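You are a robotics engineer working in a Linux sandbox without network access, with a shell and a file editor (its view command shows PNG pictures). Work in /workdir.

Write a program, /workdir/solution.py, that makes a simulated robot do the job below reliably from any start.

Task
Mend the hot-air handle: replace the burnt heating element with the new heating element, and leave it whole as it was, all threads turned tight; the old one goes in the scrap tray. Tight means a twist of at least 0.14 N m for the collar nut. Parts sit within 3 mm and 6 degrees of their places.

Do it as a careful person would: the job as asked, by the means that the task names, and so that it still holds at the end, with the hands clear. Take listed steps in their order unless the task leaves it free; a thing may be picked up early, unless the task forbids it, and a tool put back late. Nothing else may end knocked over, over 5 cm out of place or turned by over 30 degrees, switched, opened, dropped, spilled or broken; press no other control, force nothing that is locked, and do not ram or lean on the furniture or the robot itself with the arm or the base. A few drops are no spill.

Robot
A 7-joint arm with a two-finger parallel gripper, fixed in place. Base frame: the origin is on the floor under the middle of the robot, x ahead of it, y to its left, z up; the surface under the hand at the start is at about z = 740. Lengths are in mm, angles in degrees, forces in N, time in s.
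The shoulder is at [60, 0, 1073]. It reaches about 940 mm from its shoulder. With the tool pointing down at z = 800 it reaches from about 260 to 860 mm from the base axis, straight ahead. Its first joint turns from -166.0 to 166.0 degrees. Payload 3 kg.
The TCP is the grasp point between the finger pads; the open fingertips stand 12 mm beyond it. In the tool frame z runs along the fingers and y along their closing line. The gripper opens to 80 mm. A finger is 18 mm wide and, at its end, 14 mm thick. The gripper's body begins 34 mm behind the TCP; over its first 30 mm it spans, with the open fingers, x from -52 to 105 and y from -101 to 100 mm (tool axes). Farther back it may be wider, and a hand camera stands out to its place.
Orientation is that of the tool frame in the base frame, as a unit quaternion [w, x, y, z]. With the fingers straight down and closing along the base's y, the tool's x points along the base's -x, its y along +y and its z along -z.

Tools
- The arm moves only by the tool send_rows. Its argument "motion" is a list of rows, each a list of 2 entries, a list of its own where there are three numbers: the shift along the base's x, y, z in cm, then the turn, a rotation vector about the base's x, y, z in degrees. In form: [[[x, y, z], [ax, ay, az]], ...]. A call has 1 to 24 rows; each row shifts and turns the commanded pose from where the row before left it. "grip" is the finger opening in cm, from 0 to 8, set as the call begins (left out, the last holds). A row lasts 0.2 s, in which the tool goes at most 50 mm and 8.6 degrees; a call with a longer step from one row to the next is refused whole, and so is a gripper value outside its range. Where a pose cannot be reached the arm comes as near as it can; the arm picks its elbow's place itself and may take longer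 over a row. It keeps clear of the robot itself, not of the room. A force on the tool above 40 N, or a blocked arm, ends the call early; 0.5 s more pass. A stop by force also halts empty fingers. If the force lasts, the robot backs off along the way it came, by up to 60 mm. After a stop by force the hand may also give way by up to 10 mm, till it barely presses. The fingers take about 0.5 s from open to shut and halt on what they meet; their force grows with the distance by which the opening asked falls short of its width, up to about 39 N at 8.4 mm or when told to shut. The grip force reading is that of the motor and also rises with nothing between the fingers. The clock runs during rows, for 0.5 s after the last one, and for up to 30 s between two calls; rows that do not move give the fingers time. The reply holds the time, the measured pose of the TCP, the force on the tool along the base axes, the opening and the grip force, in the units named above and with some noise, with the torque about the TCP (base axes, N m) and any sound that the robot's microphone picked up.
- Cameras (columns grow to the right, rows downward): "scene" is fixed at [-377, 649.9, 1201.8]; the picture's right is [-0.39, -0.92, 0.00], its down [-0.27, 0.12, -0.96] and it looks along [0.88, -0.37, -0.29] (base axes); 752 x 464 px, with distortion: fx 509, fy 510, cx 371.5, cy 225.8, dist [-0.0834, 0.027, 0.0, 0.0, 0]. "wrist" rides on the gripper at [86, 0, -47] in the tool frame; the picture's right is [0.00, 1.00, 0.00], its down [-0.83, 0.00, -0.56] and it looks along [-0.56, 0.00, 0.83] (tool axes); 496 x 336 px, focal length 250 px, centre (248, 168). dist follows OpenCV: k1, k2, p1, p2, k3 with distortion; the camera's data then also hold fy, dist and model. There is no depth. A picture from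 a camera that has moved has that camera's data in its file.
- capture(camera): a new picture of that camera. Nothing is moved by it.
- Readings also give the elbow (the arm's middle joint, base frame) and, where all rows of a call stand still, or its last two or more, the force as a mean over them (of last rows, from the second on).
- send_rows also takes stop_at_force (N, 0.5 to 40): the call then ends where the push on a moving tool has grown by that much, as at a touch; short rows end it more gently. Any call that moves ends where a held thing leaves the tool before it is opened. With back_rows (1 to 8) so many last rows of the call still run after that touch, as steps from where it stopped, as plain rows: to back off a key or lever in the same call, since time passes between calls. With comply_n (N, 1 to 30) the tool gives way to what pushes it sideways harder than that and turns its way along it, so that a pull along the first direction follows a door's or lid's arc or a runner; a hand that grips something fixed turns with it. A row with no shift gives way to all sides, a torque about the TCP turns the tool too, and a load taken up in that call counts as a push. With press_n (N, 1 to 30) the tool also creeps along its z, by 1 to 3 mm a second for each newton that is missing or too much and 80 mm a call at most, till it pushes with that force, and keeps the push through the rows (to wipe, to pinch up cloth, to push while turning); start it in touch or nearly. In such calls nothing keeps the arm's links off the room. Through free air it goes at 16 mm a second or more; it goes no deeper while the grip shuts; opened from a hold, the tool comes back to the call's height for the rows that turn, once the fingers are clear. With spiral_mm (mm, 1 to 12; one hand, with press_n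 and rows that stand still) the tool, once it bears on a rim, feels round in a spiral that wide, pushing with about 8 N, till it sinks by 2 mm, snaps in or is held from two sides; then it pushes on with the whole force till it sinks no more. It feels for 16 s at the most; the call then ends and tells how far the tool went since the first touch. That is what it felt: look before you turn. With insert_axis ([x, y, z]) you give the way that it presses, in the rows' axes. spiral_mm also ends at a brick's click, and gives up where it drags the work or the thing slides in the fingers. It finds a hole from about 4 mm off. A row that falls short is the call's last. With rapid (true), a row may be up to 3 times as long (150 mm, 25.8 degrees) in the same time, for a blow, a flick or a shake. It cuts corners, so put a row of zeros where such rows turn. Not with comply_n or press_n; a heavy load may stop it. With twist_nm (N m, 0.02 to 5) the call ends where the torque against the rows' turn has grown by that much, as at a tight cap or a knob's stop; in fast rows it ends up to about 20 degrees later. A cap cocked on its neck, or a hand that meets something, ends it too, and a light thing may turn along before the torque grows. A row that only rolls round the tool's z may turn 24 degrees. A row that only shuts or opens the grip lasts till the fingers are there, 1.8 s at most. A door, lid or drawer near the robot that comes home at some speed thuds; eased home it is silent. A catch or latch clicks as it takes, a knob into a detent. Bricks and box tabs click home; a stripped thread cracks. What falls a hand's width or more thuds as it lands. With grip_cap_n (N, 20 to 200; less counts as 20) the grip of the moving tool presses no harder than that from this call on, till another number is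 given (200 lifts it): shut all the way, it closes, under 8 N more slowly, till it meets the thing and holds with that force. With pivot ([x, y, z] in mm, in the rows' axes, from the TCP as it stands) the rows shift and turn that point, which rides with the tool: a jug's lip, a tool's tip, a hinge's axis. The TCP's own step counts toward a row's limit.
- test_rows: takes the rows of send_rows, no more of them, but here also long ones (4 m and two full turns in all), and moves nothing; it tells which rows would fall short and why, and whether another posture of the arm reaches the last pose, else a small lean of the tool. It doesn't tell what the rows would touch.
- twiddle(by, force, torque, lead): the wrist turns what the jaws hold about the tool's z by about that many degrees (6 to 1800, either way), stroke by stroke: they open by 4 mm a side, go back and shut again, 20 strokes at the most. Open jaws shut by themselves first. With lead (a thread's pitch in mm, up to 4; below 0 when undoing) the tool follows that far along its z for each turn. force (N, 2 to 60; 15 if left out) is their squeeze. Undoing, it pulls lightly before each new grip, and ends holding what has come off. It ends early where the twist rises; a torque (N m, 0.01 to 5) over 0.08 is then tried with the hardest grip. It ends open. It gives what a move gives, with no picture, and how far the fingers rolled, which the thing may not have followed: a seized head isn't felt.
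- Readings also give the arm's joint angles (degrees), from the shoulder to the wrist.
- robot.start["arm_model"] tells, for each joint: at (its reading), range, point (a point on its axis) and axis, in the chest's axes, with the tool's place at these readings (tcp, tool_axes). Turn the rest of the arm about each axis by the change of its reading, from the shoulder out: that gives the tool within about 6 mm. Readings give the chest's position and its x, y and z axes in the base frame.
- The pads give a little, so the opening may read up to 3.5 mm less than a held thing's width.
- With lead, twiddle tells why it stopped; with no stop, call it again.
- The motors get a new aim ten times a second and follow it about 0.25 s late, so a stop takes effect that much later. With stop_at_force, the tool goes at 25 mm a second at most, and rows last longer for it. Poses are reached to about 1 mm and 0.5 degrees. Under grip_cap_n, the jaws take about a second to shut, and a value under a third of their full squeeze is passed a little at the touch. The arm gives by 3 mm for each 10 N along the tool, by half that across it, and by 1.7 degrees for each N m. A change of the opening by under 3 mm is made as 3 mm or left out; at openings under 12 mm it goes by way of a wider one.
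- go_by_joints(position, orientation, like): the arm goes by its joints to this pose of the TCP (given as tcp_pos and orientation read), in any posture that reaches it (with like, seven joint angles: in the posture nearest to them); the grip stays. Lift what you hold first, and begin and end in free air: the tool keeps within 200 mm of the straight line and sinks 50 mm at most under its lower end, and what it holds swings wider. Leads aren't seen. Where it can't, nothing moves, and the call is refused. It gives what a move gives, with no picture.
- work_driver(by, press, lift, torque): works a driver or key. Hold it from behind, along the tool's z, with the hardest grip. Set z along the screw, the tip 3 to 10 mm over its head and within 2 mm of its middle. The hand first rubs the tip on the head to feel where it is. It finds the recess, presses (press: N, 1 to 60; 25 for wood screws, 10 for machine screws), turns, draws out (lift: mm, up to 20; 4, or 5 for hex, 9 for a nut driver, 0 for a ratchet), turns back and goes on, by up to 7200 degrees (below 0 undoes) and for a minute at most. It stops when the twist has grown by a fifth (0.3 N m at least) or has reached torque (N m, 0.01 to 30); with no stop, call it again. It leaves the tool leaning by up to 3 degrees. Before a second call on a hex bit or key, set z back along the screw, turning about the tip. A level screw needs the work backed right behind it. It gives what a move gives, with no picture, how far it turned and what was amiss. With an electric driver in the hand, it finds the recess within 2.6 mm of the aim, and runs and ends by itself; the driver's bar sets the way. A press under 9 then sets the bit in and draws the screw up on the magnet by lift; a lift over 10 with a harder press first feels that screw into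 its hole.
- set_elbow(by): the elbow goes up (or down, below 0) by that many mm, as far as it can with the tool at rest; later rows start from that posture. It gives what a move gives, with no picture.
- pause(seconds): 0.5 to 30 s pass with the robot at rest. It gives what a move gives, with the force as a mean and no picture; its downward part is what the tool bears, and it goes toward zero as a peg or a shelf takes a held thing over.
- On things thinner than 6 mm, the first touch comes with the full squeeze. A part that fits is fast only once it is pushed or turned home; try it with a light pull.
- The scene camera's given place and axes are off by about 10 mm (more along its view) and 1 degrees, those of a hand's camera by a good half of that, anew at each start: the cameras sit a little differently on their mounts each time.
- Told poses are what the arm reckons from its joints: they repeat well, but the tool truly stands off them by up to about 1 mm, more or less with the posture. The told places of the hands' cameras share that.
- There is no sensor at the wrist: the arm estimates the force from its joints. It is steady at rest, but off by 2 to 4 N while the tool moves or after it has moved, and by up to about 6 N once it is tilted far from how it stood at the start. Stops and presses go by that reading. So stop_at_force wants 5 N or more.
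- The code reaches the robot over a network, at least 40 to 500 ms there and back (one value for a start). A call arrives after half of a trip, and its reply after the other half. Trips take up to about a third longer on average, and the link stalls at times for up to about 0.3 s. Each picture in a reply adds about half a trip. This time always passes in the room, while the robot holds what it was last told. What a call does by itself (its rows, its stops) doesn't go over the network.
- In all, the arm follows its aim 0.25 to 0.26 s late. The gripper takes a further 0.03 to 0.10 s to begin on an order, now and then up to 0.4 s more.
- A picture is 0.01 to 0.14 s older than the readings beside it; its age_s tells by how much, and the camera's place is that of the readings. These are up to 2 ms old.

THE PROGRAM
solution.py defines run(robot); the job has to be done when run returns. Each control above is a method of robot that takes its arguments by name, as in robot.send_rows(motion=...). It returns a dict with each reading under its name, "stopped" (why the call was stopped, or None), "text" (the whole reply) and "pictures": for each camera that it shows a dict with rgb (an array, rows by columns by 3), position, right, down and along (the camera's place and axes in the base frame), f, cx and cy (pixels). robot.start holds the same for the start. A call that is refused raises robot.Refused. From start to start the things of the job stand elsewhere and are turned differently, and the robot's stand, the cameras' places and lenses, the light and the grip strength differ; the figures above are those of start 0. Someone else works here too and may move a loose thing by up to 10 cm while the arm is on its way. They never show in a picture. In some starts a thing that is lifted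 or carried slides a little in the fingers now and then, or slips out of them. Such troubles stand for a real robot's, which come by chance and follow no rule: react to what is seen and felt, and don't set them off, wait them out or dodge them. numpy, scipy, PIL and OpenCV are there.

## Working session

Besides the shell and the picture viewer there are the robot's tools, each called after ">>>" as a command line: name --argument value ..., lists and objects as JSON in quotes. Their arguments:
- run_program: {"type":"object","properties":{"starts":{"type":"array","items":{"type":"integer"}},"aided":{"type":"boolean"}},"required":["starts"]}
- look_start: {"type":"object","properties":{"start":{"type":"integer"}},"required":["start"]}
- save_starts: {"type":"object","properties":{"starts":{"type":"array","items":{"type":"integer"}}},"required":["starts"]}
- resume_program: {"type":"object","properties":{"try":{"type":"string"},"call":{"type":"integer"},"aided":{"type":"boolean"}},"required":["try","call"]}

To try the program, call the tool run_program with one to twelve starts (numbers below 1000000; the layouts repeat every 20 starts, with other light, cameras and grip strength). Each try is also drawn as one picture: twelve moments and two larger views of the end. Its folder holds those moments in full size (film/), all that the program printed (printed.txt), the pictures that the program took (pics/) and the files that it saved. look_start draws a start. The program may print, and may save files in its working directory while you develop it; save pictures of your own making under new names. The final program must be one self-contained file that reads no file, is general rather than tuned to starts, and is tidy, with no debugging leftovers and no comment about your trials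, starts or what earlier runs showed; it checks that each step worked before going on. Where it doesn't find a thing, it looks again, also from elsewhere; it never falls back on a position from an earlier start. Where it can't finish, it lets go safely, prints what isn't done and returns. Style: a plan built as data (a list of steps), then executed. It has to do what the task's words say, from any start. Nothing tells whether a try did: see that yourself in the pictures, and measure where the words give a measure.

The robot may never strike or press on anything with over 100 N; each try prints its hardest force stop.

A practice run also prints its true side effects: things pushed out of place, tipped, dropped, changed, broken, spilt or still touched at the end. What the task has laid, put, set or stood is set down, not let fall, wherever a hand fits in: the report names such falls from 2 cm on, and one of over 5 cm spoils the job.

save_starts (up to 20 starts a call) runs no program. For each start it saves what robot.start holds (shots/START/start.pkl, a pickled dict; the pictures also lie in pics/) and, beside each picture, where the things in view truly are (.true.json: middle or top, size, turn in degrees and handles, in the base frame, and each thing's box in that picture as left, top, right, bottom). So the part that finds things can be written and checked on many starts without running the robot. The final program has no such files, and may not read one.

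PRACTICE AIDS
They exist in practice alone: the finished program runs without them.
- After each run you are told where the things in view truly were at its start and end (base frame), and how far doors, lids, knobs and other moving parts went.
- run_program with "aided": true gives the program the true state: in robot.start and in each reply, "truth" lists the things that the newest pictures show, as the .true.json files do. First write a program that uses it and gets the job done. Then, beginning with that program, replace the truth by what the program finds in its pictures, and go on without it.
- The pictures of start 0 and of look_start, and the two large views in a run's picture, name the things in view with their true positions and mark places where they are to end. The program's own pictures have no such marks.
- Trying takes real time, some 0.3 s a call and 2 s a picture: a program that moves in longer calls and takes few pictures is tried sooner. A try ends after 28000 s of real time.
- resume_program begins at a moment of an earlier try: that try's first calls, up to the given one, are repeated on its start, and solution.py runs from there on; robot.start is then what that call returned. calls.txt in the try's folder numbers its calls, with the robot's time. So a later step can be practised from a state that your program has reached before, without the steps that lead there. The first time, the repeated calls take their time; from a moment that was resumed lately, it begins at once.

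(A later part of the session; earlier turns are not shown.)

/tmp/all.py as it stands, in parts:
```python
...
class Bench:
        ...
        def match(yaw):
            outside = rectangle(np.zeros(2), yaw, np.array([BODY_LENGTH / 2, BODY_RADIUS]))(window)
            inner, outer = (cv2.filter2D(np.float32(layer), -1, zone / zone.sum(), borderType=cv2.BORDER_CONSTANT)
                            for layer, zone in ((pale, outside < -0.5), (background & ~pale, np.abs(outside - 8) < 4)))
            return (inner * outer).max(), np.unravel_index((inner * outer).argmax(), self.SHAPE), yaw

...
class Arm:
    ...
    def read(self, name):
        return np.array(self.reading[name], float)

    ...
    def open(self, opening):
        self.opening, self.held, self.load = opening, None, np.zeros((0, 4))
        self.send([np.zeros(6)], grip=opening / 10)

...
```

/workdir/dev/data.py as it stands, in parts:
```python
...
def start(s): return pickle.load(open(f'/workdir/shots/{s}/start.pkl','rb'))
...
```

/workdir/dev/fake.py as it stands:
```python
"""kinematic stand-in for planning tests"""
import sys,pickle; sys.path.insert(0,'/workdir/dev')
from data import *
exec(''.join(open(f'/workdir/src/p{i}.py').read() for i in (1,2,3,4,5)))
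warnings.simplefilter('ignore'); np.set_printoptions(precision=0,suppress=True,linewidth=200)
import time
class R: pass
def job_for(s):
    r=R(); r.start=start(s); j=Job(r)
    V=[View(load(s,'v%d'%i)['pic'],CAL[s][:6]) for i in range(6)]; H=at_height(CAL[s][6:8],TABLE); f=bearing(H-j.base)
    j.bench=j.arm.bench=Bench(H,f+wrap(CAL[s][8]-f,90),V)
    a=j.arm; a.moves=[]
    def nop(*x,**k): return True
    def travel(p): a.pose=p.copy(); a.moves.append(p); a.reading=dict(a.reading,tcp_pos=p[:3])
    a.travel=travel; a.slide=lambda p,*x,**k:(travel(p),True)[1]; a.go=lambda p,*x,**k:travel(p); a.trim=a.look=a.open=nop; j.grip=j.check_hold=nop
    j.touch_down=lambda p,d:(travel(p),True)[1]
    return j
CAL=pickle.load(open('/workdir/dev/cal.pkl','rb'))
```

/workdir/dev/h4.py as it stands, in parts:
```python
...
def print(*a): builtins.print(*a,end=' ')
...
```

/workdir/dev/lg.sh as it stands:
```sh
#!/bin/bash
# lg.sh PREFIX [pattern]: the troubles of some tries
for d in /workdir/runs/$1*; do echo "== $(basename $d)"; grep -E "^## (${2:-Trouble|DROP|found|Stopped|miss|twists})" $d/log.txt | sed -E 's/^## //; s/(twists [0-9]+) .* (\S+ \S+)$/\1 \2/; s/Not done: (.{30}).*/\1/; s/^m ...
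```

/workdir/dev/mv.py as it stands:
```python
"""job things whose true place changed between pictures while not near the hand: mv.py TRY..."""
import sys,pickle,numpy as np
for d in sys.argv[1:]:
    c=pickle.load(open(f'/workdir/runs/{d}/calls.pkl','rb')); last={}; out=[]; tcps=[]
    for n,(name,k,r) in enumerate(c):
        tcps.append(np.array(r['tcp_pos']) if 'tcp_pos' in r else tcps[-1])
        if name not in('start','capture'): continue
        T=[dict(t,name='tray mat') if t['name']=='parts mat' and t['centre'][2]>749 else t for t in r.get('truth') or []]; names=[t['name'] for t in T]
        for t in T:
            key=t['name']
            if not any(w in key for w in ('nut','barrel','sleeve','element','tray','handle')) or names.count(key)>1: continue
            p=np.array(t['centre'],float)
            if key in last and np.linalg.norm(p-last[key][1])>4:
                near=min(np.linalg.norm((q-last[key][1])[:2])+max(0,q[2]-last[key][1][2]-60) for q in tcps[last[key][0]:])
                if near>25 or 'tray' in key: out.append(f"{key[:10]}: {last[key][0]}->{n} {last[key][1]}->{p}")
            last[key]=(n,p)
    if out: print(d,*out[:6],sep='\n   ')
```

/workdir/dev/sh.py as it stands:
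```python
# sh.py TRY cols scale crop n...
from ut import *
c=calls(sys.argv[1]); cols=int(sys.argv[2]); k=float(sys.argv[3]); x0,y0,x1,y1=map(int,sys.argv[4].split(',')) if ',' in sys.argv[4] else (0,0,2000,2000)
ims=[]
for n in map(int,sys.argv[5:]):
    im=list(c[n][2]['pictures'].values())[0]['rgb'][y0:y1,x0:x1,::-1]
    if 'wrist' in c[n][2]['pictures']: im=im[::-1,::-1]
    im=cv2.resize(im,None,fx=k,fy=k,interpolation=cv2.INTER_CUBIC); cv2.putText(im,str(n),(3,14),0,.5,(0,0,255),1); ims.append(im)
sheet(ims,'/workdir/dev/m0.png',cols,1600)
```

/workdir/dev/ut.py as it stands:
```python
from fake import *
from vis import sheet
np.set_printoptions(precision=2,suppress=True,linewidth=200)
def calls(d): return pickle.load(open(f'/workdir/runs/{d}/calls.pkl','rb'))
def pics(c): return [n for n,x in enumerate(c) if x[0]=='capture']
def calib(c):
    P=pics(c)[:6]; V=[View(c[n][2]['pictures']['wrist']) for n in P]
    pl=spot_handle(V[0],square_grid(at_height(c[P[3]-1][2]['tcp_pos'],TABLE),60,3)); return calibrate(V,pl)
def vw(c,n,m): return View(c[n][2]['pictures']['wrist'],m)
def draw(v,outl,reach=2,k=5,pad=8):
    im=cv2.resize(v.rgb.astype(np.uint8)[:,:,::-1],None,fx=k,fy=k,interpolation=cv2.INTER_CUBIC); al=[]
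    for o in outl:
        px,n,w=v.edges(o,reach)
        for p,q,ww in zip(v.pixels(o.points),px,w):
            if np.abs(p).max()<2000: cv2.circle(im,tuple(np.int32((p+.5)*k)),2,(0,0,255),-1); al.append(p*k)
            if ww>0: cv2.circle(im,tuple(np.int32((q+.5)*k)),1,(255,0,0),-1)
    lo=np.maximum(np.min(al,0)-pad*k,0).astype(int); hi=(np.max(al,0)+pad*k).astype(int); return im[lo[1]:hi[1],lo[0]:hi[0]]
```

>>> run_program --starts '[50,51,53,59,40,41,42,43,44,45]' --aided true

```text
start 50: the program ran to its end; ended at 748 s after 415 calls; force stops 0; side effects: none; picture: runs/030_start50/film.png
truly, at the start (base frame, mm): steel barrel middle [221.0, 532.0, 896.0], turned -45.0 degrees; new heating element middle [132.0, 673.0, 750.0], turned -75.0 degrees; collar nut middle [221.0, 532.0, 856.0], turned -45.0 degrees; scrap top [333.0, 503.0, 744.0], turned -51.0 degrees
truly, at the end (base frame, mm): steel barrel middle [220.0, 532.0, 896.0], turned -45.0 degrees; collar nut middle [221.0, 532.0, 856.0], turned -27.0 degrees; burnt heating element middle [327.0, 501.0, 752.0], turned -51.0 degrees; scrap top [333.0, 503.0, 744.0], turned -51.0 degrees; scrap tray middle [333.0, 503.0, 754.0], turned -51.0 degrees; leaflet middle [446.0, 692.0, 873.0], turned -47.0 degrees; open smartphone middle [406.0, 363.0, 754.0], turned -45.0 degrees; parts mat middle [183.0, 668.0, 752.0], turned -33.0 degrees; red silicone pad middle [469.0, 426.0, 753.0], turned -45.0 degrees; parts mat middle [380.0, 337.0, 745.0], turned -45.0 degrees; new screen middle [343.0, 301.0, 752.0], turned -45.0 degrees; washer middle [240.0, 287.0, 752.0], turned -45.0 degrees
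The handle is mended.

start 51: the program ran to its end; ended at 792 s after 468 calls; force stops 0; side effects: none; picture: runs/030_start51/film.png
truly, at the start (base frame, mm): steel barrel middle [256.0, 567.0, 896.0], turned -45.0 degrees; new heating element middle [336.0, 658.0, 747.0], turned -52.0 degrees; collar nut middle [256.0, 567.0, 856.0], turned -45.0 degrees; scrap top [386.0, 564.0, 744.0], turned -44.0 degrees
truly, at the end (base frame, mm): steel barrel middle [256.0, 568.0, 896.0], turned -46.0 degrees; collar nut middle [256.0, 567.0, 856.0], turned -18.0 degrees; burnt heating element middle [382.0, 563.0, 752.0], turned -45.0 degrees; scrap top [386.0, 564.0, 744.0], turned -44.0 degrees; scrap tray middle [386.0, 564.0, 754.0], turned -44.0 degrees; leaflet middle [490.0, 739.0, 873.0], turned -42.0 degrees; open smartphone middle [441.0, 399.0, 754.0], turned -45.0 degrees; parts mat middle [137.0, 600.0, 752.0], turned -15.0 degrees; red silicone pad middle [504.0, 462.0, 753.0], turned -45.0 degrees; parts mat middle [415.0, 373.0, 745.0], turned -45.0 degrees; new screen middle [378.0, 336.0, 752.0], turned -45.0 degrees; washer middle [276.0, 323.0, 752.0], turned -45.0 degrees
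Trouble: the sleeve has slipped out of the fingers.
Trouble: the new element is not where it was seen.
The handle is mended.

start 53: the program ran to its end; ended at 1099 s after 665 calls; force stops 1, the hardest at 40 N; side effects: none; picture: runs/030_start53/film.png
truly, at the start (base frame, mm): steel barrel middle [362.0, 603.0, 896.0], turned -45.0 degrees; new heating element middle [444.0, 763.0, 747.0], turned -167.0 degrees; collar nut middle [362.0, 603.0, 856.0], turned -45.0 degrees; scrap top [474.0, 603.0, 744.0], turned -18.0 degrees; washer middle [471.0, 269.0, 752.0], turned -45.0 degrees; washer middle [441.0, 299.0, 752.0], turned -45.0 degrees; washer middle [411.0, 328.0, 752.0], turned -45.0 degrees; end fence middle [536.0, 245.0, 750.0], turned 135.0 degrees; washer middle [382.0, 358.0, 752.0], turned -45.0 degrees; new screen middle [484.0, 371.0, 752.0], turned -45.0 degrees; clamp bar middle [592.0, 147.0, 745.0], turned 45.0 degrees
truly, at the end (base frame, mm): steel barrel middle [362.0, 603.0, 896.0], turned -45.0 degrees; collar nut middle [362.0, 603.0, 856.0], turned 2.0 degrees; burnt heating element middle [464.0, 595.0, 752.0], turned -167.0 degrees; scrap top [475.0, 603.0, 744.0], turned -18.0 degrees; scrap tray middle [475.0, 603.0, 754.0], turned -18.0 degrees; parts mat middle [311.0, 700.0, 752.0], turned -38.0 degrees; open smartphone middle [547.0, 434.0, 754.0], turned -45.0 degrees; new screen middle [484.0, 371.0, 752.0], turned -45.0 degrees; washer middle [382.0, 358.0, 752.0], turned -45.0 degrees; parts mat middle [521.0, 408.0, 745.0], turned -45.0 degrees; red silicone pad middle [610.0, 497.0, 753.0], turned -45.0 degrees; leaflet middle [609.0, 795.0, 873.0], turned -44.0 degrees;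 washer middle [411.0, 328.0, 752.0], turned -45.0 degrees; washer middle [441.0, 299.0, 752.0], turned -45.0 degrees; washer middle [471.0, 269.0, 752.0], turned -45.0 degrees
Trouble: there is no room to grip the new element.
Trouble: there is no room to grip the new element.
Trouble: the sleeve is not down in its place.
Trouble: the sleeve was not between the fingers.
The handle is mended.

start 59: the program ran to its end; ended at 874 s after 425 calls; force stops 0; side effects: none; picture: runs/030_start59/film.png
truly, at the start (base frame, mm): steel barrel middle [362.0, 532.0, 896.0], turned -45.0 degrees; new heating element middle [329.0, 741.0, 747.0], turned 162.0 degrees; collar nut middle [362.0, 532.0, 856.0], turned -45.0 degrees; scrap top [487.0, 514.0, 744.0], turned -40.0 degrees
truly, at the end (base frame, mm): steel barrel middle [362.0, 532.0, 896.0], turned -45.0 degrees; collar nut middle [362.0, 532.0, 856.0], turned -21.0 degrees; burnt heating element middle [465.0, 497.0, 752.0], turned -71.0 degrees; scrap top [487.0, 514.0, 744.0], turned -40.0 degrees; scrap tray middle [487.0, 514.0, 754.0], turned -40.0 degrees; leaflet middle [587.0, 693.0, 873.0], turned -45.0 degrees; parts mat middle [365.0, 652.0, 752.0], turned -16.0 degrees; open smartphone middle [547.0, 363.0, 754.0], turned -45.0 degrees; parts mat middle [521.0, 337.0, 745.0], turned -45.0 degrees; red silicone pad middle [610.0, 426.0, 753.0], turned -45.0 degrees; new screen middle [484.0, 301.0, 752.0], turned -45.0 degrees; washer middle [382.0, 287.0, 752.0], turned -45.0 degrees; washer middle [412.0, 257.0, 752.0], turned -45.0 degrees; washer middle [441.0, 228.0, 752.0], turned -45.0 degrees; washer middle [471.0, 198.0, 752.0], turned -45.0 degrees
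The handle is mended.

start 40: the program ran to its end; ended at 745 s after 417 calls; force stops 0; side effects: none; picture: runs/030_start40/film.png
truly, at the start (base frame, mm): steel barrel middle [327.0, 426.0, 896.0], turned -45.0 degrees; new heating element middle [224.0, 421.0, 747.0], turned 5.0 degrees; collar nut middle [327.0, 426.0, 856.0], turned -45.0 degrees; scrap top [454.0, 408.0, 744.0], turned -48.0 degrees
truly, at the end (base frame, mm): steel barrel middle [327.0, 425.0, 896.0], turned -45.0 degrees; collar nut middle [327.0, 426.0, 856.0], turned -30.0 degrees; burnt heating element middle [448.0, 402.0, 752.0], turned -48.0 degrees; scrap top [454.0, 408.0, 744.0], turned -48.0 degrees; scrap tray middle [454.0, 408.0, 754.0], turned -48.0 degrees; leaflet middle [552.0, 586.0, 873.0], turned -44.0 degrees; parts mat middle [365.0, 554.0, 752.0], turned -39.0 degrees; open smartphone middle [512.0, 257.0, 754.0], turned -45.0 degrees; new screen middle [449.0, 194.0, 752.0], turned -45.0 degrees; parts mat middle [486.0, 231.0, 745.0], turned -45.0 degrees; washer middle [346.0, 181.0, 752.0], turned -45.0 degrees; red silicone pad middle [575.0, 320.0, 753.0], turned -45.0 degrees
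The handle is mended.

start 41: the program ran to its end; ended at 725 s after 414 calls; force stops 0; side effects: none; picture: runs/030_start41/film.png
truly, at the start (base frame, mm): steel barrel middle [256.0, 496.0, 896.0], turned -45.0 degrees; new heating element middle [206.0, 676.0, 747.0], turned -149.0 degrees; collar nut middle [256.0, 496.0, 856.0], turned -45.0 degrees; scrap top [370.0, 464.0, 744.0], turned -41.0 degrees; leaflet middle [469.0, 652.0, 873.0], turned -43.0 degrees; scrap tray middle [370.0, 464.0, 754.0], turned -41.0 degrees; parts mat middle [172.0, 585.0, 752.0], turned -57.0 degrees
truly, at the end (base frame, mm): steel barrel middle [256.0, 497.0, 896.0], turned -45.0 degrees; collar nut middle [256.0, 496.0, 856.0], turned -24.0 degrees; burnt heating element middle [366.0, 461.0, 752.0], turned -41.0 degrees; scrap top [370.0, 464.0, 744.0], turned -41.0 degrees; scrap tray middle [370.0, 464.0, 754.0], turned -41.0 degrees; leaflet middle [469.0, 652.0, 873.0], turned -43.0 degrees; open smartphone middle [441.0, 328.0, 754.0], turned -45.0 degrees; parts mat middle [172.0, 585.0, 752.0], turned -57.0 degrees; red silicone pad middle [504.0, 391.0, 753.0], turned -45.0 degrees; parts mat middle [415.0, 302.0, 745.0], turned -45.0 degrees; new screen middle [378.0, 265.0, 752.0], turned -45.0 degrees; washer middle [276.0, 252.0, 752.0], turned -45.0 degrees; washer middle [305.0, 222.0, 752.0], turned -45.0 degrees; washer middle [335.0, 192.0, 752.0], turned -45.0 degrees; washer middle [365.0, 163.0, 752.0], turned -45.0 degrees
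The handle is mended.

start 42: the program ran to its end; ended at 722 s after 414 calls; force stops 0; side effects: none; picture: runs/030_start42/film.png
truly, at the start (base frame, mm): steel barrel middle [256.0, 567.0, 896.0], turned -45.0 degrees; new heating element middle [314.0, 636.0, 747.0], turned 89.0 degrees; collar nut middle [256.0, 567.0, 856.0], turned -45.0 degrees; scrap top [382.0, 548.0, 744.0], turned -47.0 degrees
truly, at the end (base frame, mm): steel barrel middle [256.0, 567.0, 896.0], turned -45.0 degrees; collar nut middle [256.0, 567.0, 856.0], turned -30.0 degrees; burnt heating element middle [376.0, 545.0, 752.0], turned -47.0 degrees; scrap top [382.0, 548.0, 744.0], turned -47.0 degrees; scrap tray middle [382.0, 548.0, 754.0], turned -47.0 degrees; open smartphone middle [441.0, 399.0, 754.0], turned -45.0 degrees; red silicone pad middle [504.0, 462.0, 753.0], turned -45.0 degrees; leaflet middle [514.0, 763.0, 873.0], turned -44.0 degrees; parts mat middle [415.0, 373.0, 745.0], turned -45.0 degrees; new screen middle [378.0, 336.0, 752.0], turned -45.0 degrees; parts mat middle [297.0, 752.0, 752.0], turned -72.0 degrees; washer middle [276.0, 322.0, 752.0], turned -45.0 degrees; washer middle [305.0, 293.0, 752.0], turned -45.0 degrees; washer middle [335.0, 263.0, 752.0], turned -45.0 degrees; washer middle [365.0, 233.0, 752.0], turned -45.0 degrees
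The handle is mended.

start 43: the program ran to its end; ended at 923 s after 491 calls; force stops 0; side effects: none; picture: runs/030_start43/film.png
truly, at the start (base frame, mm): steel barrel middle [256.0, 496.0, 896.0], turned -45.0 degrees; new heating element middle [277.0, 635.0, 747.0], turned 138.0 degrees; collar nut middle [256.0, 496.0, 856.0], turned -45.0 degrees; scrap top [368.0, 467.0, 744.0], turned -36.0 degrees
truly, at the end (base frame, mm): steel barrel middle [256.0, 497.0, 896.0], turned -46.0 degrees; collar nut middle [256.0, 496.0, 856.0], turned -24.0 degrees; burnt heating element middle [364.0, 463.0, 752.0], turned -36.0 degrees; scrap top [368.0, 467.0, 744.0], turned -36.0 degrees; scrap tray middle [368.0, 467.0, 754.0], turned -36.0 degrees; leaflet middle [486.0, 667.0, 873.0], turned -42.0 degrees; parts mat middle [191.0, 597.0, 752.0], turned -32.0 degrees; open smartphone middle [441.0, 328.0, 754.0], turned -45.0 degrees; red silicone pad middle [504.0, 391.0, 753.0], turned -45.0 degrees; parts mat middle [415.0, 302.0, 745.0], turned -45.0 degrees; new screen middle [378.0, 265.0, 752.0], turned -45.0 degrees; washer middle [276.0, 252.0, 752.0], turned -45.0 degrees
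Trouble: the barrel does not go on.
The handle is mended.

start 44: the program ran to its end; ended at 1124 s after 639 calls; force stops 0; side effects: none; picture: runs/030_start44/film.png
truly, at the start (base frame, mm): steel barrel middle [326.0, 638.0, 896.0], turned -45.0 degrees; new heating element middle [280.0, 733.0, 748.0], turned 39.0 degrees; collar nut middle [326.0, 638.0, 856.0], turned -45.0 degrees; scrap top [437.0, 608.0, 744.0], turned -47.0 degrees
truly, at the end (base frame, mm): steel barrel middle [327.0, 637.0, 896.0], turned -45.0 degrees; collar nut middle [326.0, 638.0, 856.0], turned 20.0 degrees; burnt heating element middle [435.0, 618.0, 752.0], turned -167.0 degrees; scrap top [437.0, 608.0, 744.0], turned -47.0 degrees; scrap tray middle [437.0, 608.0, 754.0], turned -47.0 degrees; leaflet middle [553.0, 796.0, 873.0], turned -44.0 degrees; open smartphone middle [512.0, 470.0, 754.0], turned -45.0 degrees; parts mat middle [321.0, 767.0, 752.0], turned -47.0 degrees; new screen middle [449.0, 407.0, 752.0], turned -45.0 degrees; parts mat middle [486.0, 444.0, 745.0], turned -45.0 degrees; washer middle [346.0, 393.0, 752.0], turned -45.0 degrees; red silicone pad middle [575.0, 533.0, 753.0], turned -45.0 degrees; washer middle [376.0, 364.0, 752.0], turned -45.0 degrees; washer middle [406.0, 334.0, 752.0], turned -45.0 degrees
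Trouble: a place is out of the arm's reach.
The handle is mended.

start 45: the program ran to its end; ended at 779 s after 411 calls; force stops 0; side effects: none; picture: runs/030_start45/film.png
truly, at the start (base frame, mm): steel barrel middle [291.0, 532.0, 896.0], turned -45.0 degrees; new heating element middle [361.0, 666.0, 749.0], turned -121.0 degrees; collar nut middle [291.0, 532.0, 856.0], turned -45.0 degrees; scrap top [405.0, 496.0, 744.0], turned -42.0 degrees; washer middle [311.0, 287.0, 752.0], turned -45.0 degrees; scrap tray middle [405.0, 496.0, 754.0], turned -42.0 degrees; washer middle [341.0, 257.0, 752.0], turned -45.0 degrees; new screen middle [414.0, 301.0, 752.0], turned -45.0 degrees
truly, at the end (base frame, mm): steel barrel middle [291.0, 532.0, 896.0], turned -45.0 degrees; collar nut middle [291.0, 532.0, 856.0], turned -27.0 degrees; burnt heating element middle [400.0, 493.0, 752.0], turned -43.0 degrees; scrap top [405.0, 496.0, 744.0], turned -42.0 degrees; scrap tray middle [405.0, 496.0, 754.0], turned -42.0 degrees; open smartphone middle [477.0, 363.0, 754.0], turned -45.0 degrees; leaflet middle [535.0, 725.0, 873.0], turned -43.0 degrees; red silicone pad middle [540.0, 426.0, 753.0], turned -45.0 degrees; parts mat middle [450.0, 337.0, 745.0], turned -45.0 degrees; parts mat middle [323.0, 703.0, 752.0], turned -32.0 degrees; new screen middle [414.0, 301.0, 752.0], turned -45.0 degrees; washer middle [311.0, 287.0, 752.0], turned -45.0 degrees
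The handle is mended.
```

```bash
cd /workdir; bash dev/lg.sh 030; grep -n "##" runs/030_start53/log.txt | cut -c1-150 | tail -42
```

```text
== 030_start40
twists 1200 0.31 0.44
== 030_start41
miss
twists 1100 -0.01 0.58
== 030_start42
twists 1200 0.1 0.41
== 030_start43
14 miss
Trouble: the barrel does not go on.
found barrel [157.3 469.9 778. ] [  0. -90.   0.] 0.81 [60 56 54]
twists 1100 0.0 0.45
== 030_start44
Trouble: a place is out of the arm's reach.
found new element [157.5 650.8 748.5] [-9.6  2.4  0. ] 0.83 [47 35 22]
twists 1080 -0.12 0.41
== 030_start45
miss
twists 1200 0.3 0.43
== 030_start50
twists 1300 0.18 0.59
== 030_start51
Trouble: the sleeve has slipped out of the fingers.
found sleeve [159.1 500.  767. ] [  0. -90.   0.] 0.73 [47 12  9]
Trouble: the new element is not where it was seen.
found new element [638.1 538.7 764. ] [  0. -90.   0.] 0.08 [6 3 2]
twists 1100 0.03 0.47
== 030_start53
2 Trouble: there is no room to grip the new element.
Trouble: the sleeve is not down in its place.
Trouble: the sleeve was not between the fingers.
found sleeve [261.7 573.9 767. ] [  0. -90.   0.] 0.80 [51 18 11]
twists 1260 -0.14 0.59
== 030_start59
miss
twists 1300 0.18 0.55
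287:## Trouble: there is no room to grip the new element.
296:## lying [442.4 767.3 747.8 283.1  -0.2   0. ] 6.07 0.9 0.29
297:## grip [445.  749.6 759.8 435.1  15. ] 41.74957712021108 15.0 -28.0 lay [208.9 613.2 759.4 168.   15. ]
315:## touch [-0.2 -0.3  0.2]
324:## lying [192.  616.1 747.6 -11.7  -0.2   0. ] 3.75 0.97 0.47
331:## lying [192.4 615.9 747.5 -11.8  -0.3   5. ] 4.85 1.0 0.42
332:## stereo [192.4 615.9 747.6 -11.7  -0.2   0.8] 1.0
347:## lying [193.7 622.6 747.2 -11.8  -0.2 -45. ] 3.95 1.0 0.58
348:## stereo [193.7 622.6 747.1 -11.9  -0.4 -49.7] 0.9485294117647058
355:## held [193.8 621.9 747.1 -11.9  -0.4 -52.7] 0.9761904761904762
366:## socket [  0.5  -0.5 121.3] 0.8418678834746629 1.0 [369.7 602.3 888.6 172.1  44.4]
367:## held again [194.8 621.7 747.1 -11.7  -0.4 -53.3] 0.7261904761904762
372:## in [-0.2 -0.1 -4.7]
379:## top [ 0.2 -0.2  1.9]
389:## pressed ['pop', 'snap'] [0.6 0.5 0.7] 14.100000000000001
396:## bore [-0.1  0.1] 1.0
407:## in [ 0.3  0.4 -7.4]
410:## seated [-0.3  0.7 -5.4] [] 0.0
415:## bore [-0.5 -0.7] 0.33
416:## Trouble: the sleeve is not down in its place.
425:## Trouble: the sleeve was not between the fingers.
446:## found sleeve [261.7 573.9 767. ] [  0. -90.   0.] 0.80 [51 18 11]
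452:## bore [-0.3  0.5] 1.0
463:## in [ 0.2  0.1 -8.5]
466:## seated [0.4 0.4 0. ] ['pop', 'snap'] 0.3902857476312774
474:## bore [0.2 0.5] 1.0
485:## in [ 0.3 -0.2 -8.2]
488:## seated [ 0.6 -0.5  0. ] ['pop', 'snap'] -0.11464533809701477
509:## touch [-0.3  0.4 -0.2]
514:## bore [-0.3 -0.1] 1.0
533:## touch [ 0.3 -0.3 -0.1]
538:## bore [-0.4  0.5] 1.0
543:## top [-0.1 -0.1  0.7]
544:## pressed ['pop', 'snap'] [-0.1 -0.1  0.7] 0.0
550:## bore [0.  0.1] 1.0
562:## in [-0.2 -0.2 -7.8]
565:## seated [-0.1  0.3 -0.3] [] -0.21349561292483463
573:## bore [-0.   0.4] 1.0
584:## in [-0.2  0.1 -7.4]
587:## seated [-0.1  0.3  0.1] [] -0.13081756372811032
712:## twists 1260 0.0 0.0 0.0 -0.06 -0.06 -0.05 -0.12 0.0 -0.02 0.03 -0.06 -0.03 -0.07 -0.03 0.01 0.03 -0.05 0.03 0.11 0.25 -0.14 0.59
718:## The handle is mended.
```

```bash
cd /workdir; sed -n 394,426p runs/030_start53/log.txt | cut -c1-230 | sed -E 's/<carry_out//; s/ q\[[^]]*\]//'
```

```text
368 t593.3 look<check_standing<take_up<fetch<put_back {'seconds': 0.5} p[261.0, 574.3, 826.7] F[-1.9, 1.5, -1.8] Tz0.12 w37.6  
369 PIC look<check_standing<take_up<fetch<put_back [('mica sleeve', [262.0, 574.0, 767.0], -45.0, 0), ('steel barrel', [319.0, 433.0, 778.0], -45.0, 0), ('new heating ', [362.0, 603.0, 882.0], -46.0, 0), ('collar nut', [
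## bore [-0.1  0.1] 1.0
370 t596.6 slide<descend<take<take_up<fetch<put_back {'stop_at_force': 10} p[261.1, 574.3, 776.6] F[-0.6, 1.2, -1.5] Tz0.2 w37.6  
371 t598.0 close<grip<take<take_up<fetch<put_back {'grip': 0, 'grip_cap_n': 20} p[261.1, 574.3, 776.4] F[-1.4, 1.0, -2.2] Tz0.2 w18.2 stopped in row 1: the force on the tool passed its limit at 40 N 
372 t599.8 slide<go<rise<take_up<fetch<put_back {} p[261.1, 574.2, 816.4] F[-1.8, 2.2, -1.3] Tz-0.02 w18.2  
373 t601.3 slide<go<travel<put_back {} p[260.8, 573.9, 907.1] F[-2.6, 2.5, -0.4] Tz0.2 w18.2  
374 t602.9 slide<go<travel<put_back {} p[361.1, 602.4, 966.4] F[-0.5, 0.0, -1.7] Tz0.07 w18.2  
375 t604.0 look<put_back {'seconds': 0.5} p[360.8, 602.5, 966.5] F[-0.5, 0.2, -1.8] Tz0.07 w18.2  
376 PIC look<put_back [('mica sleeve', [262.0, 574.0, 767.0], -57.0, 0), ('steel barrel', [319.0, 433.0, 778.0], -45.0, 0), ('new heating ', [362.0, 603.0, 882.0], -46.0, 0), ('collar nut', [319.0, 433.0, 749.0], 2.0, 0)
377 t606.8 slide<feel_in<put_back {'stop_at_force': 6} p[361.0, 602.4, 948.3] F[-1.1, 2.8, -2.5] Tz0.16 w18.2  
378 t607.8 slide<go<feel_in<put_back {} p[361.3, 603.5, 948.5] F[-2.0, 2.0, -1.6] Tz0.16 w18.2  
379 t612.2 slide<feel_in<put_back {'stop_at_force': 5} p[361.2, 603.4, 938.6] F[-2.0, 3.6, -1.3] Tz0.26 w18.2  
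## in [ 0.3  0.4 -7.4]
380 t615.1 slide<touch_down<put_back {'stop_at_force': 7} p[360.7, 603.8, 898.6] F[-0.5, 2.8, -0.1] Tz0.21 w18.2  
381 t618.5 slide<touch_down<put_back {'stop_at_force': 5} p[360.6, 603.7, 889.6] F[-0.2, 1.5, -1.2] Tz0.05 w18.2  
## seated [-0.3  0.7 -5.4] [] 0.0
382 t619.5 open<put_back {'grip': 3.8} p[360.6, 603.7, 889.7] F[-0.3, 1.5, -1.2] Tz0.05 w38.0  
383 t621.1 slide<go<put_back {} p[360.3, 603.4, 945.6] F[-1.0, 2.8, -1.6] Tz0.11 w38.0  
384 t622.2 look<put_back {'seconds': 0.5} p[360.2, 603.5, 945.5] F[-1.0, 2.7, -1.6] Tz0.11 w38.0  
385 PIC look<put_back [('mica sleeve', [262.0, 574.0, 767.0], -57.0, 0), ('steel barrel', [319.0, 433.0, 778.0], -45.0, 0), ('new heating ', [362.0, 603.0, 882.0], -46.0, 0), ('collar nut', [319.0, 433.0, 749.0], 2.0, 0)
## bore [-0.5 -0.7] 0.33
## Trouble: the sleeve is not down in its place.
386 t625.8 slide<get_clear {'stop_at_force': 25} p[361.0, 603.4, 1004.9] F[-1.7, 3.1, -2.6] Tz-0.08 w38.0  
387 t627.0 slide<go<<genexpr><withdraw<get_clear {} p[360.7, 603.5, 1069.9] F[-1.7, 2.1, -1.4] Tz0.24 w38.0  
388 t628.8 slide<go<travel<hover<take_off<fetch {} p[361.2, 602.5, 944.3] F[-0.8, 1.9, -2.2] Tz0.28 w38.0  
389 t629.6 open<hover<take_off<fetch<put_back {'grip': 3.8} p[361.3, 602.6, 944.6] F[-0.8, 2.0, -2.2] Tz0.28 w38.0  
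390 t632.5 slide<descend<take<take_off<fetch<put_back {'stop_at_force': 10} p[361.7, 603.0, 895.2] F[-1.0, 3.0, -3.7] Tz0.19 w38.0  
391 t633.5 trim<descend<take<take_off<fetch<put_back {} p[360.6, 603.5, 894.6] F[-0.6, 2.4, -3.2] Tz0.26 w38.0  
392 t635.3 close<grip<take<take_off<fetch<put_back {'grip': 0, 'grip_cap_n': 20} p[360.9, 603.2, 894.6] F[-1.4, 1.5, -1.9] Tz0.28 w15.2  pop
393 t636.4 open<grip<take<take_off<fetch<put_back {'grip': 3.4} p[360.9, 603.3, 894.6] F[-1.5, 1.7, -2.0] Tz0.28 w34.3  snap
## Trouble: the sleeve was not between the fingers.
394 t639.6 slide<get_clear {'stop_at_force': 25} p[360.5, 602.7, 954.6] F[-2.0, 2.9, -2.6] Tz0.17 w34.3  
```

```bash
cd /workdir/dev; python - <<'EOF'
from ut import *
c=calls('030_start53')
print(c[371][2]['text'][:700])
print([ (n,c[n][2].get('grasp_force'),c[n][2].get('gripper_width')) for n in range(370,383) if c[n][0]!='capture'])
print([ (n,x[2]['grasp_force'],x[2]['gripper_width']) for n,x in enumerate(c) if x[1].get('grip')==0][15:32])
EOF
grep -h "passed its limit" ../runs/0[23]*/log.txt | cut -c1-220
```

```text
t: 598.0
tcp_pos: [261.1, 574.3, 776.4]
orientation: [0.0, -0.384, 0.923, 0.001]
ft_force: [-1.4, 1.0, -2.2]
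mean force: [-1.03, 1.07, -0.32]
ft_torque: [-0.12, -0.19, 0.2]
gripper_width: 18.2
grasp_force: 13.9
joint angles: [75.7, 37.3, -4.8, 112.8, 5.9, 30.1, 21.6]
elbow: [129.9, 247.0, 1273.9]
joints allow a turn about the tool's z of: [130.0, -270.0]
chest position: [-0.0, -0.1, 1072.8]
chest axes: [[1.0, 0.0, 0.0], [0.0, 1.0, 0.0], [0.0, 0.0, 1.0]]
stops so far: 1, the hardest at 40 N
stopped in row 1: the force on the tool passed its limit at 40 N (the readings are from after the stop); the commanded pose is now the measured one
[(370, 0.1, 37.6), (371, 13.9, 18.2), (372, 0.0, 18.2), (373, 0.0, 18.2), (374, 0.1, 18.2), (375, 0.0, 18.2), (377, 0.0, 18.2), (378, 0.1, 18.2), (379, 0.0, 18.2), (380, 0.2, 18.2), (381, 0.0, 18.2), (382, 0.1, 38.0)]
[(122, 29.7, 36.3), (128, 30.1, 36.3), (134, 30.2, 36.3), (141, 30.4, 36.3), (172, 18.2, 21.8), (196, 18.0, 18.2), (218, 18.1, 15.2), (290, 17.7, 13.9), (316, 5.8, 0.0), (332, 30.2, 13.9), (352, 0.1, 0.7), (371, 13.9, 18.2), (392, 20.3, 15.2), (420, 17.5, 17.8), (439, 18.1, 22.1), (456, 18.0, 22.1), (479, 17.6, 17.8)]
144 t270.8 _s<close<grip<take<_t<lift_lying {'grip': 0, 'grip_cap_n': 200} p[198.2, 404.6, 756.7] F[0.0, 2.3, 2.3] Tz-0.05 w0.0 q[  60   24   10  142 -106   27  -29] stopped in row 1: the force on the tool passed its lim
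371 t598.0 close<grip<take<take_up<fetch<put_back {'grip': 0, 'grip_cap_n': 20} p[261.1, 574.3, 776.4] F[-1.4, 1.0, -2.2] Tz0.2 w18.2 q[ 75  37  -4 112   5  30  21] stopped in row 1: the force on the tool passed its limi
```

```bash
cd /workdir; grep -n -A3 -B12 "does not go on" runs/030_start43/log.txt | cut -c1-200 | sed -E 's/<carry_out//; s/ q\[[^]]*\]//' | head -20; grep -E "## (miss|in|seated|bore)" runs/030_start43/log.txt | cut -c1-100; grep -B8 -A2 "out of the arm" runs/030_start44/log.txt | cut -c1-200 | sed -E 's/<carry_out//'
```

```text
403-366 t654.5 slide<go<feel_in<put_back {} p[255.6, 499.1, 960.5] F[0.9, -0.9, 0.6] Tz0.03 w22.1  
404-367 t656.9 slide<feel_in<put_back {'stop_at_force': 5} p[255.7, 498.7, 958.1] F[2.2, 0.8, 2.1] Tz0.05 w22.1 stopped in row 8: the force on the tool changed
405-## miss [0.  1.3 0.1] [-0.6  0.9  0. ] [0.3 0.8 0. ]
406-368 t658.2 slide<go<feel_in<put_back {} p[255.7, 498.9, 960.8] F[0.2, 2.4, 1.2] Tz0.05 w22.1  
407-369 t659.4 slide<go<feel_in<put_back {} p[255.7, 498.9, 960.7] F[0.3, 2.3, 1.4] Tz0.05 w22.1  
408-370 t661.5 slide<feel_in<put_back {'stop_at_force': 5} p[255.2, 498.7, 958.3] F[2.0, 0.3, 1.4] Tz0.11 w22.1 stopped in row 6: the force on the tool changed
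409-## miss [-0.5  1.3  0.3] [-0.6  0.9  0. ] [0.4 0.6 0.2]
410-371 t662.7 slide<go<feel_in<put_back {} p[255.1, 498.5, 960.0] F[1.3, 0.3, 1.4] Tz0.05 w22.1  
411-372 t663.9 slide<go<feel_in<put_back {} p[256.5, 497.5, 960.6] F[0.3, 0.8, 1.2] Tz0.05 w22.1  
412-373 t667.1 slide<feel_in<put_back {'stop_at_force': 5} p[255.8, 497.3, 956.1] F[2.7, 0.7, 1.4] Tz0.08 w22.1 stopped in row 12: the force on the tool change
413-## miss [ 0.1 -0.1 -1.9] [0.4 0.4 0. ] [ 0.3 -0.2  0.1]
414-374 t668.3 slide<go<feel_in<put_back {} p[255.7, 497.7, 960.8] F[0.4, 1.7, 1.0] Tz-0.01 w22.1  
415:## Trouble: the barrel does not go on.
416-375 t671.7 slide<get_clear {'stop_at_force': 25} p[256.3, 497.3, 1020.7] F[1.6, 3.6, -0.5] Tz0.01 w22.1  
417-376 t674.0 slide<go<travel<set_down<get_clear {} p[156.4, 468.4, 926.4] F[1.5, 0.5, -0.9] Tz0.07 w22.1  
418-377 t675.6 slide<go<travel<set_down<get_clear {} p[156.4, 467.8, 835.9] F[2.2, 0.5, -0.2] Tz0.11 w22.1  
## bore [-0.6 -0.4] 1.0
## bore [ 0.2 -0.6] 0.56
## in tray 593
## in [ 0.1  0.1 -4. ]
## bore [ 0.2 -0. ] 0.89
## in [-0.5 -0.2 -8.1]
## seated [-0.2 -0.   0.6] [] 0.1470439409301275
## bore [-0.1 -0.3] 1.0
## miss [-0.4 -0.1 -1.9] [0. 0. 0.] [-0.6 -0.3  0.1]
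## miss [0.9 0.7 0.6] [0.4 0.1 0. ] [0.3 0.2 0.7]
## miss [ 1.  -0.3  0.4] [ 0.4 -0.1  0. ] [ 0.6 -0.2 -0.2]
## miss [-0.3  0.3 -1.5] [0.3 0.1 0. ] [-0.6  0.3  0. ]
## miss [ 0.3 -0.1 -1.4] [ 0.2 -0.6  0. ] [ 0.2  0.1 -0.2]
## miss [ 0.3 -0.8 -1.5] [ 0.  -0.9  0. ] [ 0.9  0.3 -0.2]
## miss [-0.4  0.1 -2.1] [0.1 0.9 0. ] [-0.  -0.4  0.1]
## miss [ 0.1  1.1 -0.2] [0.1 0.9 0. ] [0.3 0.9 0.8]
## miss [-0.3 -0.7 -1.5] [-0.5 -0.9  0. ] [ 0.1  0.1 -0.4]
## miss [-1.2 -0.2 -1.7] [-0.8  0.8  0. ] [-0.5 -0.7 -0.1]
## miss [-1.3  0.8  0.1] [-0.8  0.8  0. ] [-0.6 -0.1 -0.1]
## miss [0.  1.3 0.1] [-0.6  0.9  0. ] [0.3 0.8 0. ]
## miss [-0.5  1.3  0.3] [-0.6  0.9  0. ] [0.4 0.6 0.2]
## miss [ 0.1 -0.1 -1.9] [0.4 0.4 0. ] [ 0.3 -0.2  0.1]
## bore [-0.  -1.1] 0.94
## in [-0.3  0.4 -8.3]
## seated [ 0.2 -0.2 -0.2] [] -0.08905660880327874
## held [157.2 647.5 747.7  -8.3   0.4 -40.4] 1.0
319 t541.8 slide<go<rise<plug_element<fit_new_element {} p[161.2, 646.1, 795.6] F[-2.3, 0.8, -4.0] Tz-0.29 w14.2 q[ 80  48  12  91 -60  67 -42]  
320 t543.1 look<plug_element<fit_new_element {'seconds': 0.5} p[161.2, 646.1, 795.6] F[-2.3, 0.7, -3.9] Tz-0.28 w14.2 q[ 80  48  12  91 -60  67 -42]  
321 PIC look<plug_element<fit_new_element [('mica sleeve', [200.0, 496.0, 767.0], 44.0, 0), ('steel barrel', [299.0, 482.0, 778.0], -45.0, 0), ('new heating ', [159.0, 646.0, 787.0], 81.0, 9
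322 t545.1 slide<go<travel<plug_element<fit_new_element {} p[161.0, 646.0, 886.2] F[-1.9, 0.6, -3.1] Tz-0.08 w14.2 q[ 79  38  14  95 -57  72 -48]  
323 t548.9 slide<go<travel<plug_element<fit_new_element {} p[338.8, 606.9, 923.2] F[0.9, -0.4, -0.3] Tz0.0 w14.2 q[  29   58   42   67    2   89 -121]  
324 t550.1 look<plug_element<fit_new_element {'seconds': 0.5} p[338.8, 606.9, 923.1] F[1.0, -0.5, -0.2] Tz0.0 w14.2 q[  29   58   42   68    2   89 -121]  
325 PIC look<plug_element<fit_new_element [('mica sleeve', [200.0, 496.0, 767.0], 44.0, 0), ('steel barrel', [299.0, 482.0, 778.0], -45.0, 0), ('new heating ', [330.0, 607.0, 924.0], 135.0, 
## Trouble: a place is out of the arm's reach.
326 t553.9 slide<get_clear {'stop_at_force': 25} p[338.5, 607.9, 983.2] F[1.2, 0.0, 0.0] Tz-0.08 w14.2 q[  28   54   44   65    4   94 -118]  
327 t557.7 slide<go<travel<set_down<get_clear {} p[160.5, 646.9, 806.1] F[-2.2, 0.1, -2.8] Tz-0.18 w14.2 q[ 83  46   9  92 -58  66 -43]  
```

```bash
cd /workdir; grep -E "## (lying|found|Trouble)|PIC.*locate" runs/030_start51/log.txt | sed -E "s/PIC [^ ]+//; s/\('(steel|collar|mica|burnt)[^)]*\),? ?//g" | cut -c1-140 | head -14; python dev/mv.py 030_start51 2>&1 | tail -3; grep -E "PIC look<put_back" runs/030_start43/log.txt | cut -c1-260; cd dev; python - <<'EOF'
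from ut import *
import glob
for d in sorted(glob.glob('/workdir/runs/030*')):
    c=calls(d.split('/')[-1]); held=False; lo=99
    for n,x in enumerate(c):
        if x[0]=='capture' or n==0: continue
        if 'grip' in x[1]: held = x[1]['grip']==0 and x[2]['gripper_width']>5
        if held and x[2]['gripper_width']>5: lo=min(lo,x[2]['grasp_force'])
    print(d[-2:],lo,end='; ')
EOF
```

```text
## Trouble: the sleeve has slipped out of the fingers.
## found sleeve [159.1 500.  767. ] [  0. -90.   0.] 0.73 [47 12  9]
241  [('new heating ', [336.0, 658.0, 747.0], -52.0, 90), ]
246  [('new heating ', [336.0, 658.0, 747.0], -52.0, 90), ]
## lying [333.2 654.8 747.3  38.3   0.1   0. ] 0.83 1.0 0.18
## Trouble: the new element is not where it was seen.
## found new element [638.1 538.7 764. ] [  0. -90.   0.] 0.08 [6 3 2]
269  [('new heating ', [336.0, 658.0, 747.0], -52.0, 90), ]
274  [('new heating ', [336.0, 658.0, 747.0], -52.0, 90), ]
## lying [333.2 654.9 747.3  38.2  -0.    0. ] 1.02 1.0 0.15
298  [('new heating ', [-32.0, 608.0, 747.0], 98.0, 90), ]
301  [('new heating ', [-32.0, 608.0, 747.0], 98.0, 90), ]
## lying [-28.5 607.5 747.4 188.2  -0.1   0. ] 8.08 0.91 0.6
## lying [-28.5 607.6 747.9 188.3  -0.3   0. ] 8.3 1.0 0.22
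312 PIC look<put_back<carry_out [('mica sleeve', [256.0, 496.0, 956.0], 45.0, 1), ('steel barrel', [157.0, 468.0, 778.0], -45.0, 0), ('new heating ', [256.0, 496.0, 882.0], -44.0, 0), ('collar nut', [157.0, 468.0, 749.0], -23.0, 0), ('burnt heatin', [364.0, 46
331 PIC look<put_back<carry_out [('mica sleeve', [256.0, 497.0, 885.0], 45.0, 0), ('steel barrel', [256.0, 497.0, 969.0], -45.0, 0), ('new heating ', [256.0, 496.0, 882.0], -44.0, 0), ('collar nut', [257.0, 497.0, 929.0], -23.0, 0), ('burnt heatin', [364.0, 46
413 PIC look<put_back<carry_out [('mica sleeve', [256.0, 497.0, 885.0], 39.0, 0), ('steel barrel', [256.0, 496.0, 971.0], -46.0, 0), ('new heating ', [256.0, 496.0, 882.0], -44.0, 0), ('collar nut', [256.0, 497.0, 930.0], -24.0, 0), ('burnt heatin', [364.0, 46
40 16.9; 41 15.1; 42 15.4; 43 21.1; 44 16.9; 45 15.9; 50 17.1; 51 17.1; 53 0.0; 59 17.1; 
```

```bash
cd /workdir/dev; python sh.py 030_start51 2 1.3 all 241 246; cp m0.png m1.png; python sh.py 030_start43 2 2.6 130,120,370,336 331 413
```

```text
(no output)
```

View /workdir/dev/m1.png

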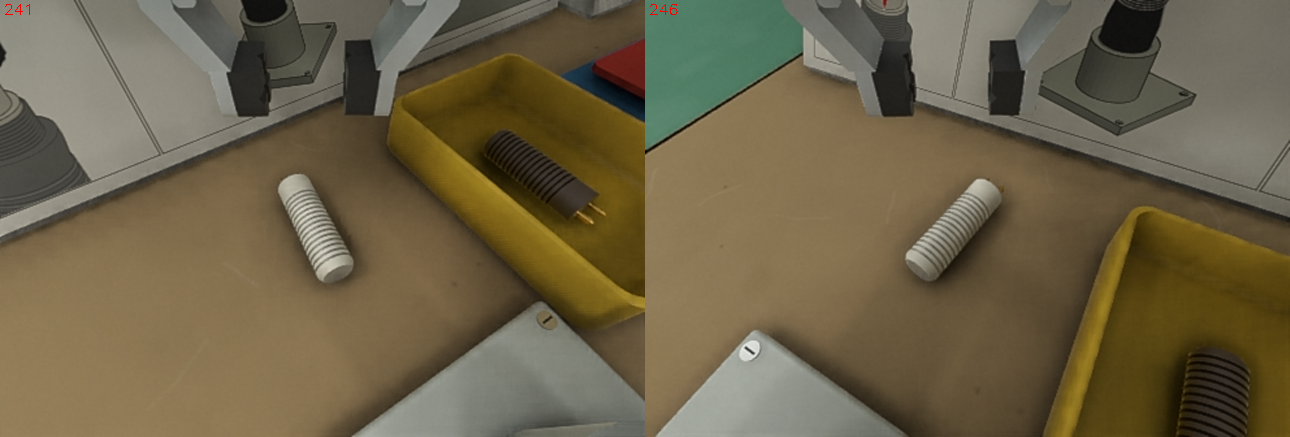

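View /workdir/dev/m0.png

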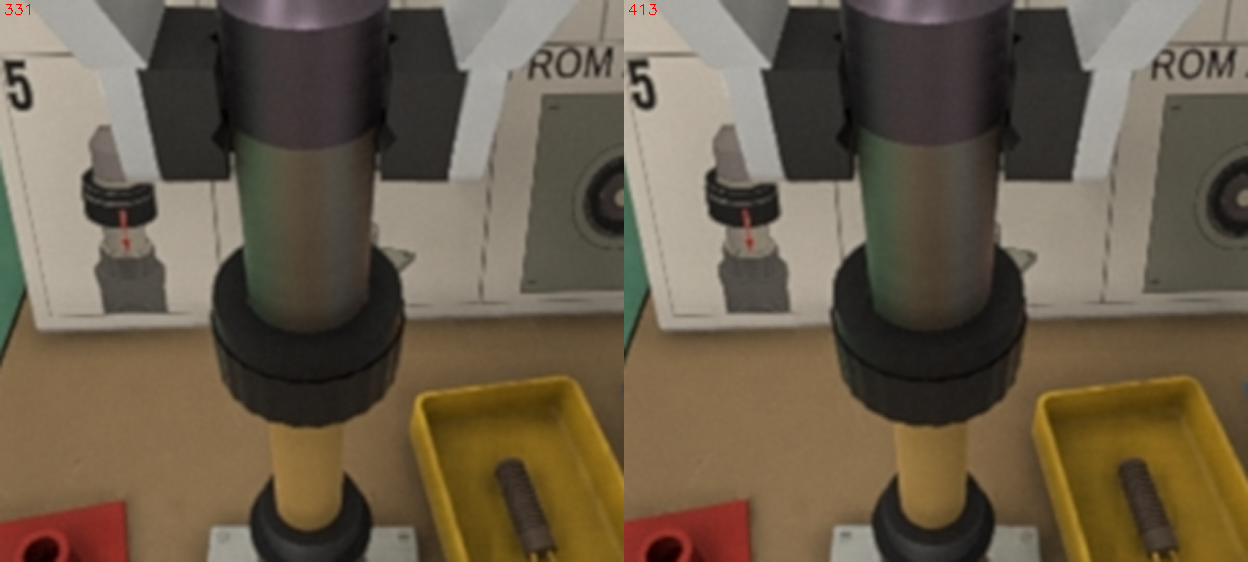

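```bash
cd /workdir; python - <<'EOF'
import glob,re
for f in sorted(glob.glob('runs/0[23]*/log.txt')):
    if f<'runs/024': continue
    seq=[];cur=[];what=''
    L=open(f).read().split('\n')
    for i,l in enumerate(L):
        if 'feel_in<' in l: what='P' if 'plug' in l else ('B' if re.search(r' w2[12]',l) else 'S')
        m=re.match(r'## (miss|in) \[([^]]*)\]',l)
        if m:
            cur.append(m.group(2).split()[2])
            if m.group(1)=='in':
                if len(cur)>1: seq.append(what+':'+','.join(cur[:-1]))
                else: seq.append(what)
                cur=[]
    if seq: print(f[5:16],' '.join(seq))
EOF
grep -B1 "## miss" runs/030_start43/log.txt | grep -v "^--" | sed -E 's/.*(p\[[^]]*\] F\[[^]]*\]).*(stopped in row [0-9]+).*/\1 \2/' | paste - - | cut -c1-110
```

```text
024_start5/ P S B:-2.1
025_start21 P:-1.3 S
025_start22 P S
025_start23 P S
025_start24 P
025_start27 P S
027_start0/ P S B
027_start1/ P S B
027_start2/ P S B:-2.3,-2.5,-0.7,-0.6,-2.6,-2.6 B
028_start7/ P:-0.9 S B
028_start8/ P S B
028_start9/ P:-0.1,-0.4,-0.2,-0.4,-0.3,-0.4,-0.3,-0.5,-0.6,-0.5,-0.4,-0.4,-0.4,-0.4,-1.1 S B
029_start10 P S
029_start11 P S
029_start12 P S B
029_start13 P S B
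029_start14 P S B
029_start15 P S B:-2.2
029_start16 P S B
029_start17 P S B:-1.7
029_start18 P S B
029_start19 P S B
030_start40 P S B
030_start41 P S B:-2.2
030_start42 P S B
030_start43 P S B:-1.9,0.6,0.4,-1.5,-1.4,-1.5,-2.1,-0.2,-1.5,-1.7,0.1,0.1,0.3,-1.9
030_start44 P S B S B
030_start45 P S B:-1.5
030_start50 P S B
030_start51 P S B
030_start53 P S S B S B
030_start59 P S B:-2.7
p[255.3, 497.3, 956.1] F[-1.0, 0.9, 1.1] stopped in row 11	## miss [-0.4 -0.1 -1.9] [0. 0. 0.] [-0.6 -0.3  0.1
p[256.6, 498.1, 958.6] F[0.7, 1.7, 0.7] stopped in row 9	## miss [0.9 0.7 0.6] [0.4 0.1 0. ] [0.3 0.2 0.7]
p[256.7, 497.1, 958.4] F[0.2, 0.9, -1.5] stopped in row 8	## miss [ 1.  -0.3  0.4] [ 0.4 -0.1  0. ] [ 0.6 -0.2
p[255.4, 497.7, 956.5] F[-0.4, 1.4, -0.9] stopped in row 9	## miss [-0.3  0.3 -1.5] [0.3 0.1 0. ] [-0.6  0.3  
p[256.0, 497.3, 956.6] F[3.2, 0.5, 1.8] stopped in row 11	## miss [ 0.3 -0.1 -1.4] [ 0.2 -0.6  0. ] [ 0.2  0.1
p[256.0, 496.6, 956.5] F[0.8, 1.5, 1.2] stopped in row 12	## miss [ 0.3 -0.8 -1.5] [ 0.  -0.9  0. ] [ 0.9  0.3
p[255.3, 497.5, 955.9] F[1.6, 0.5, 0.0] stopped in row 12	## miss [-0.4  0.1 -2.1] [0.1 0.9 0. ] [-0.  -0.4  0
p[255.8, 498.5, 957.8] F[1.6, 1.4, 0.0] stopped in row 9	## miss [ 0.1  1.1 -0.2] [0.1 0.9 0. ] [0.3 0.9 0.8]
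p[255.4, 496.7, 956.5] F[0.1, 1.7, 2.4] stopped in row 11	## miss [-0.3 -0.7 -1.5] [-0.5 -0.9  0. ] [ 0.1  0.1
p[254.5, 497.2, 956.3] F[0.0, 1.8, 1.1] stopped in row 13	## miss [-1.2 -0.2 -1.7] [-0.8  0.8  0. ] [-0.5 -0.7
p[254.4, 498.2, 958.1] F[0.1, -0.7, 0.5] stopped in row 7	## miss [-1.3  0.8  0.1] [-0.8  0.8  0. ] [-0.6 -0.1
p[255.7, 498.7, 958.1] F[2.2, 0.8, 2.1] stopped in row 8	## miss [0.  1.3 0.1] [-0.6  0.9  0. ] [0.3 0.8 0. ]
p[255.2, 498.7, 958.3] F[2.0, 0.3, 1.4] stopped in row 6	## miss [-0.5  1.3  0.3] [-0.6  0.9  0. ] [0.4 0.6 0.
p[255.8, 497.3, 956.1] F[2.7, 0.7, 1.4] stopped in row 12	## miss [ 0.1 -0.1 -1.9] [0.4 0.4 0. ] [ 0.3 -0.2  0
```

```bash
cd /workdir; grep -n -m3 -B1 "## miss" runs/030_start43/log.txt | cut -c1-120 | head -3; cat > solution.py <<'EOF'
def run(robot):
    z=[[0,0,0],[0,0,0]]
    print(robot.start['tcp_pos'])
    r=robot.send_rows(motion=[z]*3, press_n=8, spiral_mm=2)
    print(r['text'])
    r=robot.capture(camera='wrist')
    print([(t['name'][:12], t['centre'], t['yaw'], t.get('tilt')) for t in r.get('truth') or [] if any(w in t['name'] for w in ('new heat', 'nut', 'barrel', 'sleeve'))])
EOF
```

```text
360-334 t599.3 slide<feel_in<put_back<carry_out {'stop_at_force': 5} p[255.3, 497.3, 956.1] F[-1.0, 0.9, 1.1] Tz0.11 w22
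361:## miss [-0.4 -0.1 -1.9] [0. 0. 0.] [-0.6 -0.3  0.1]
--
```

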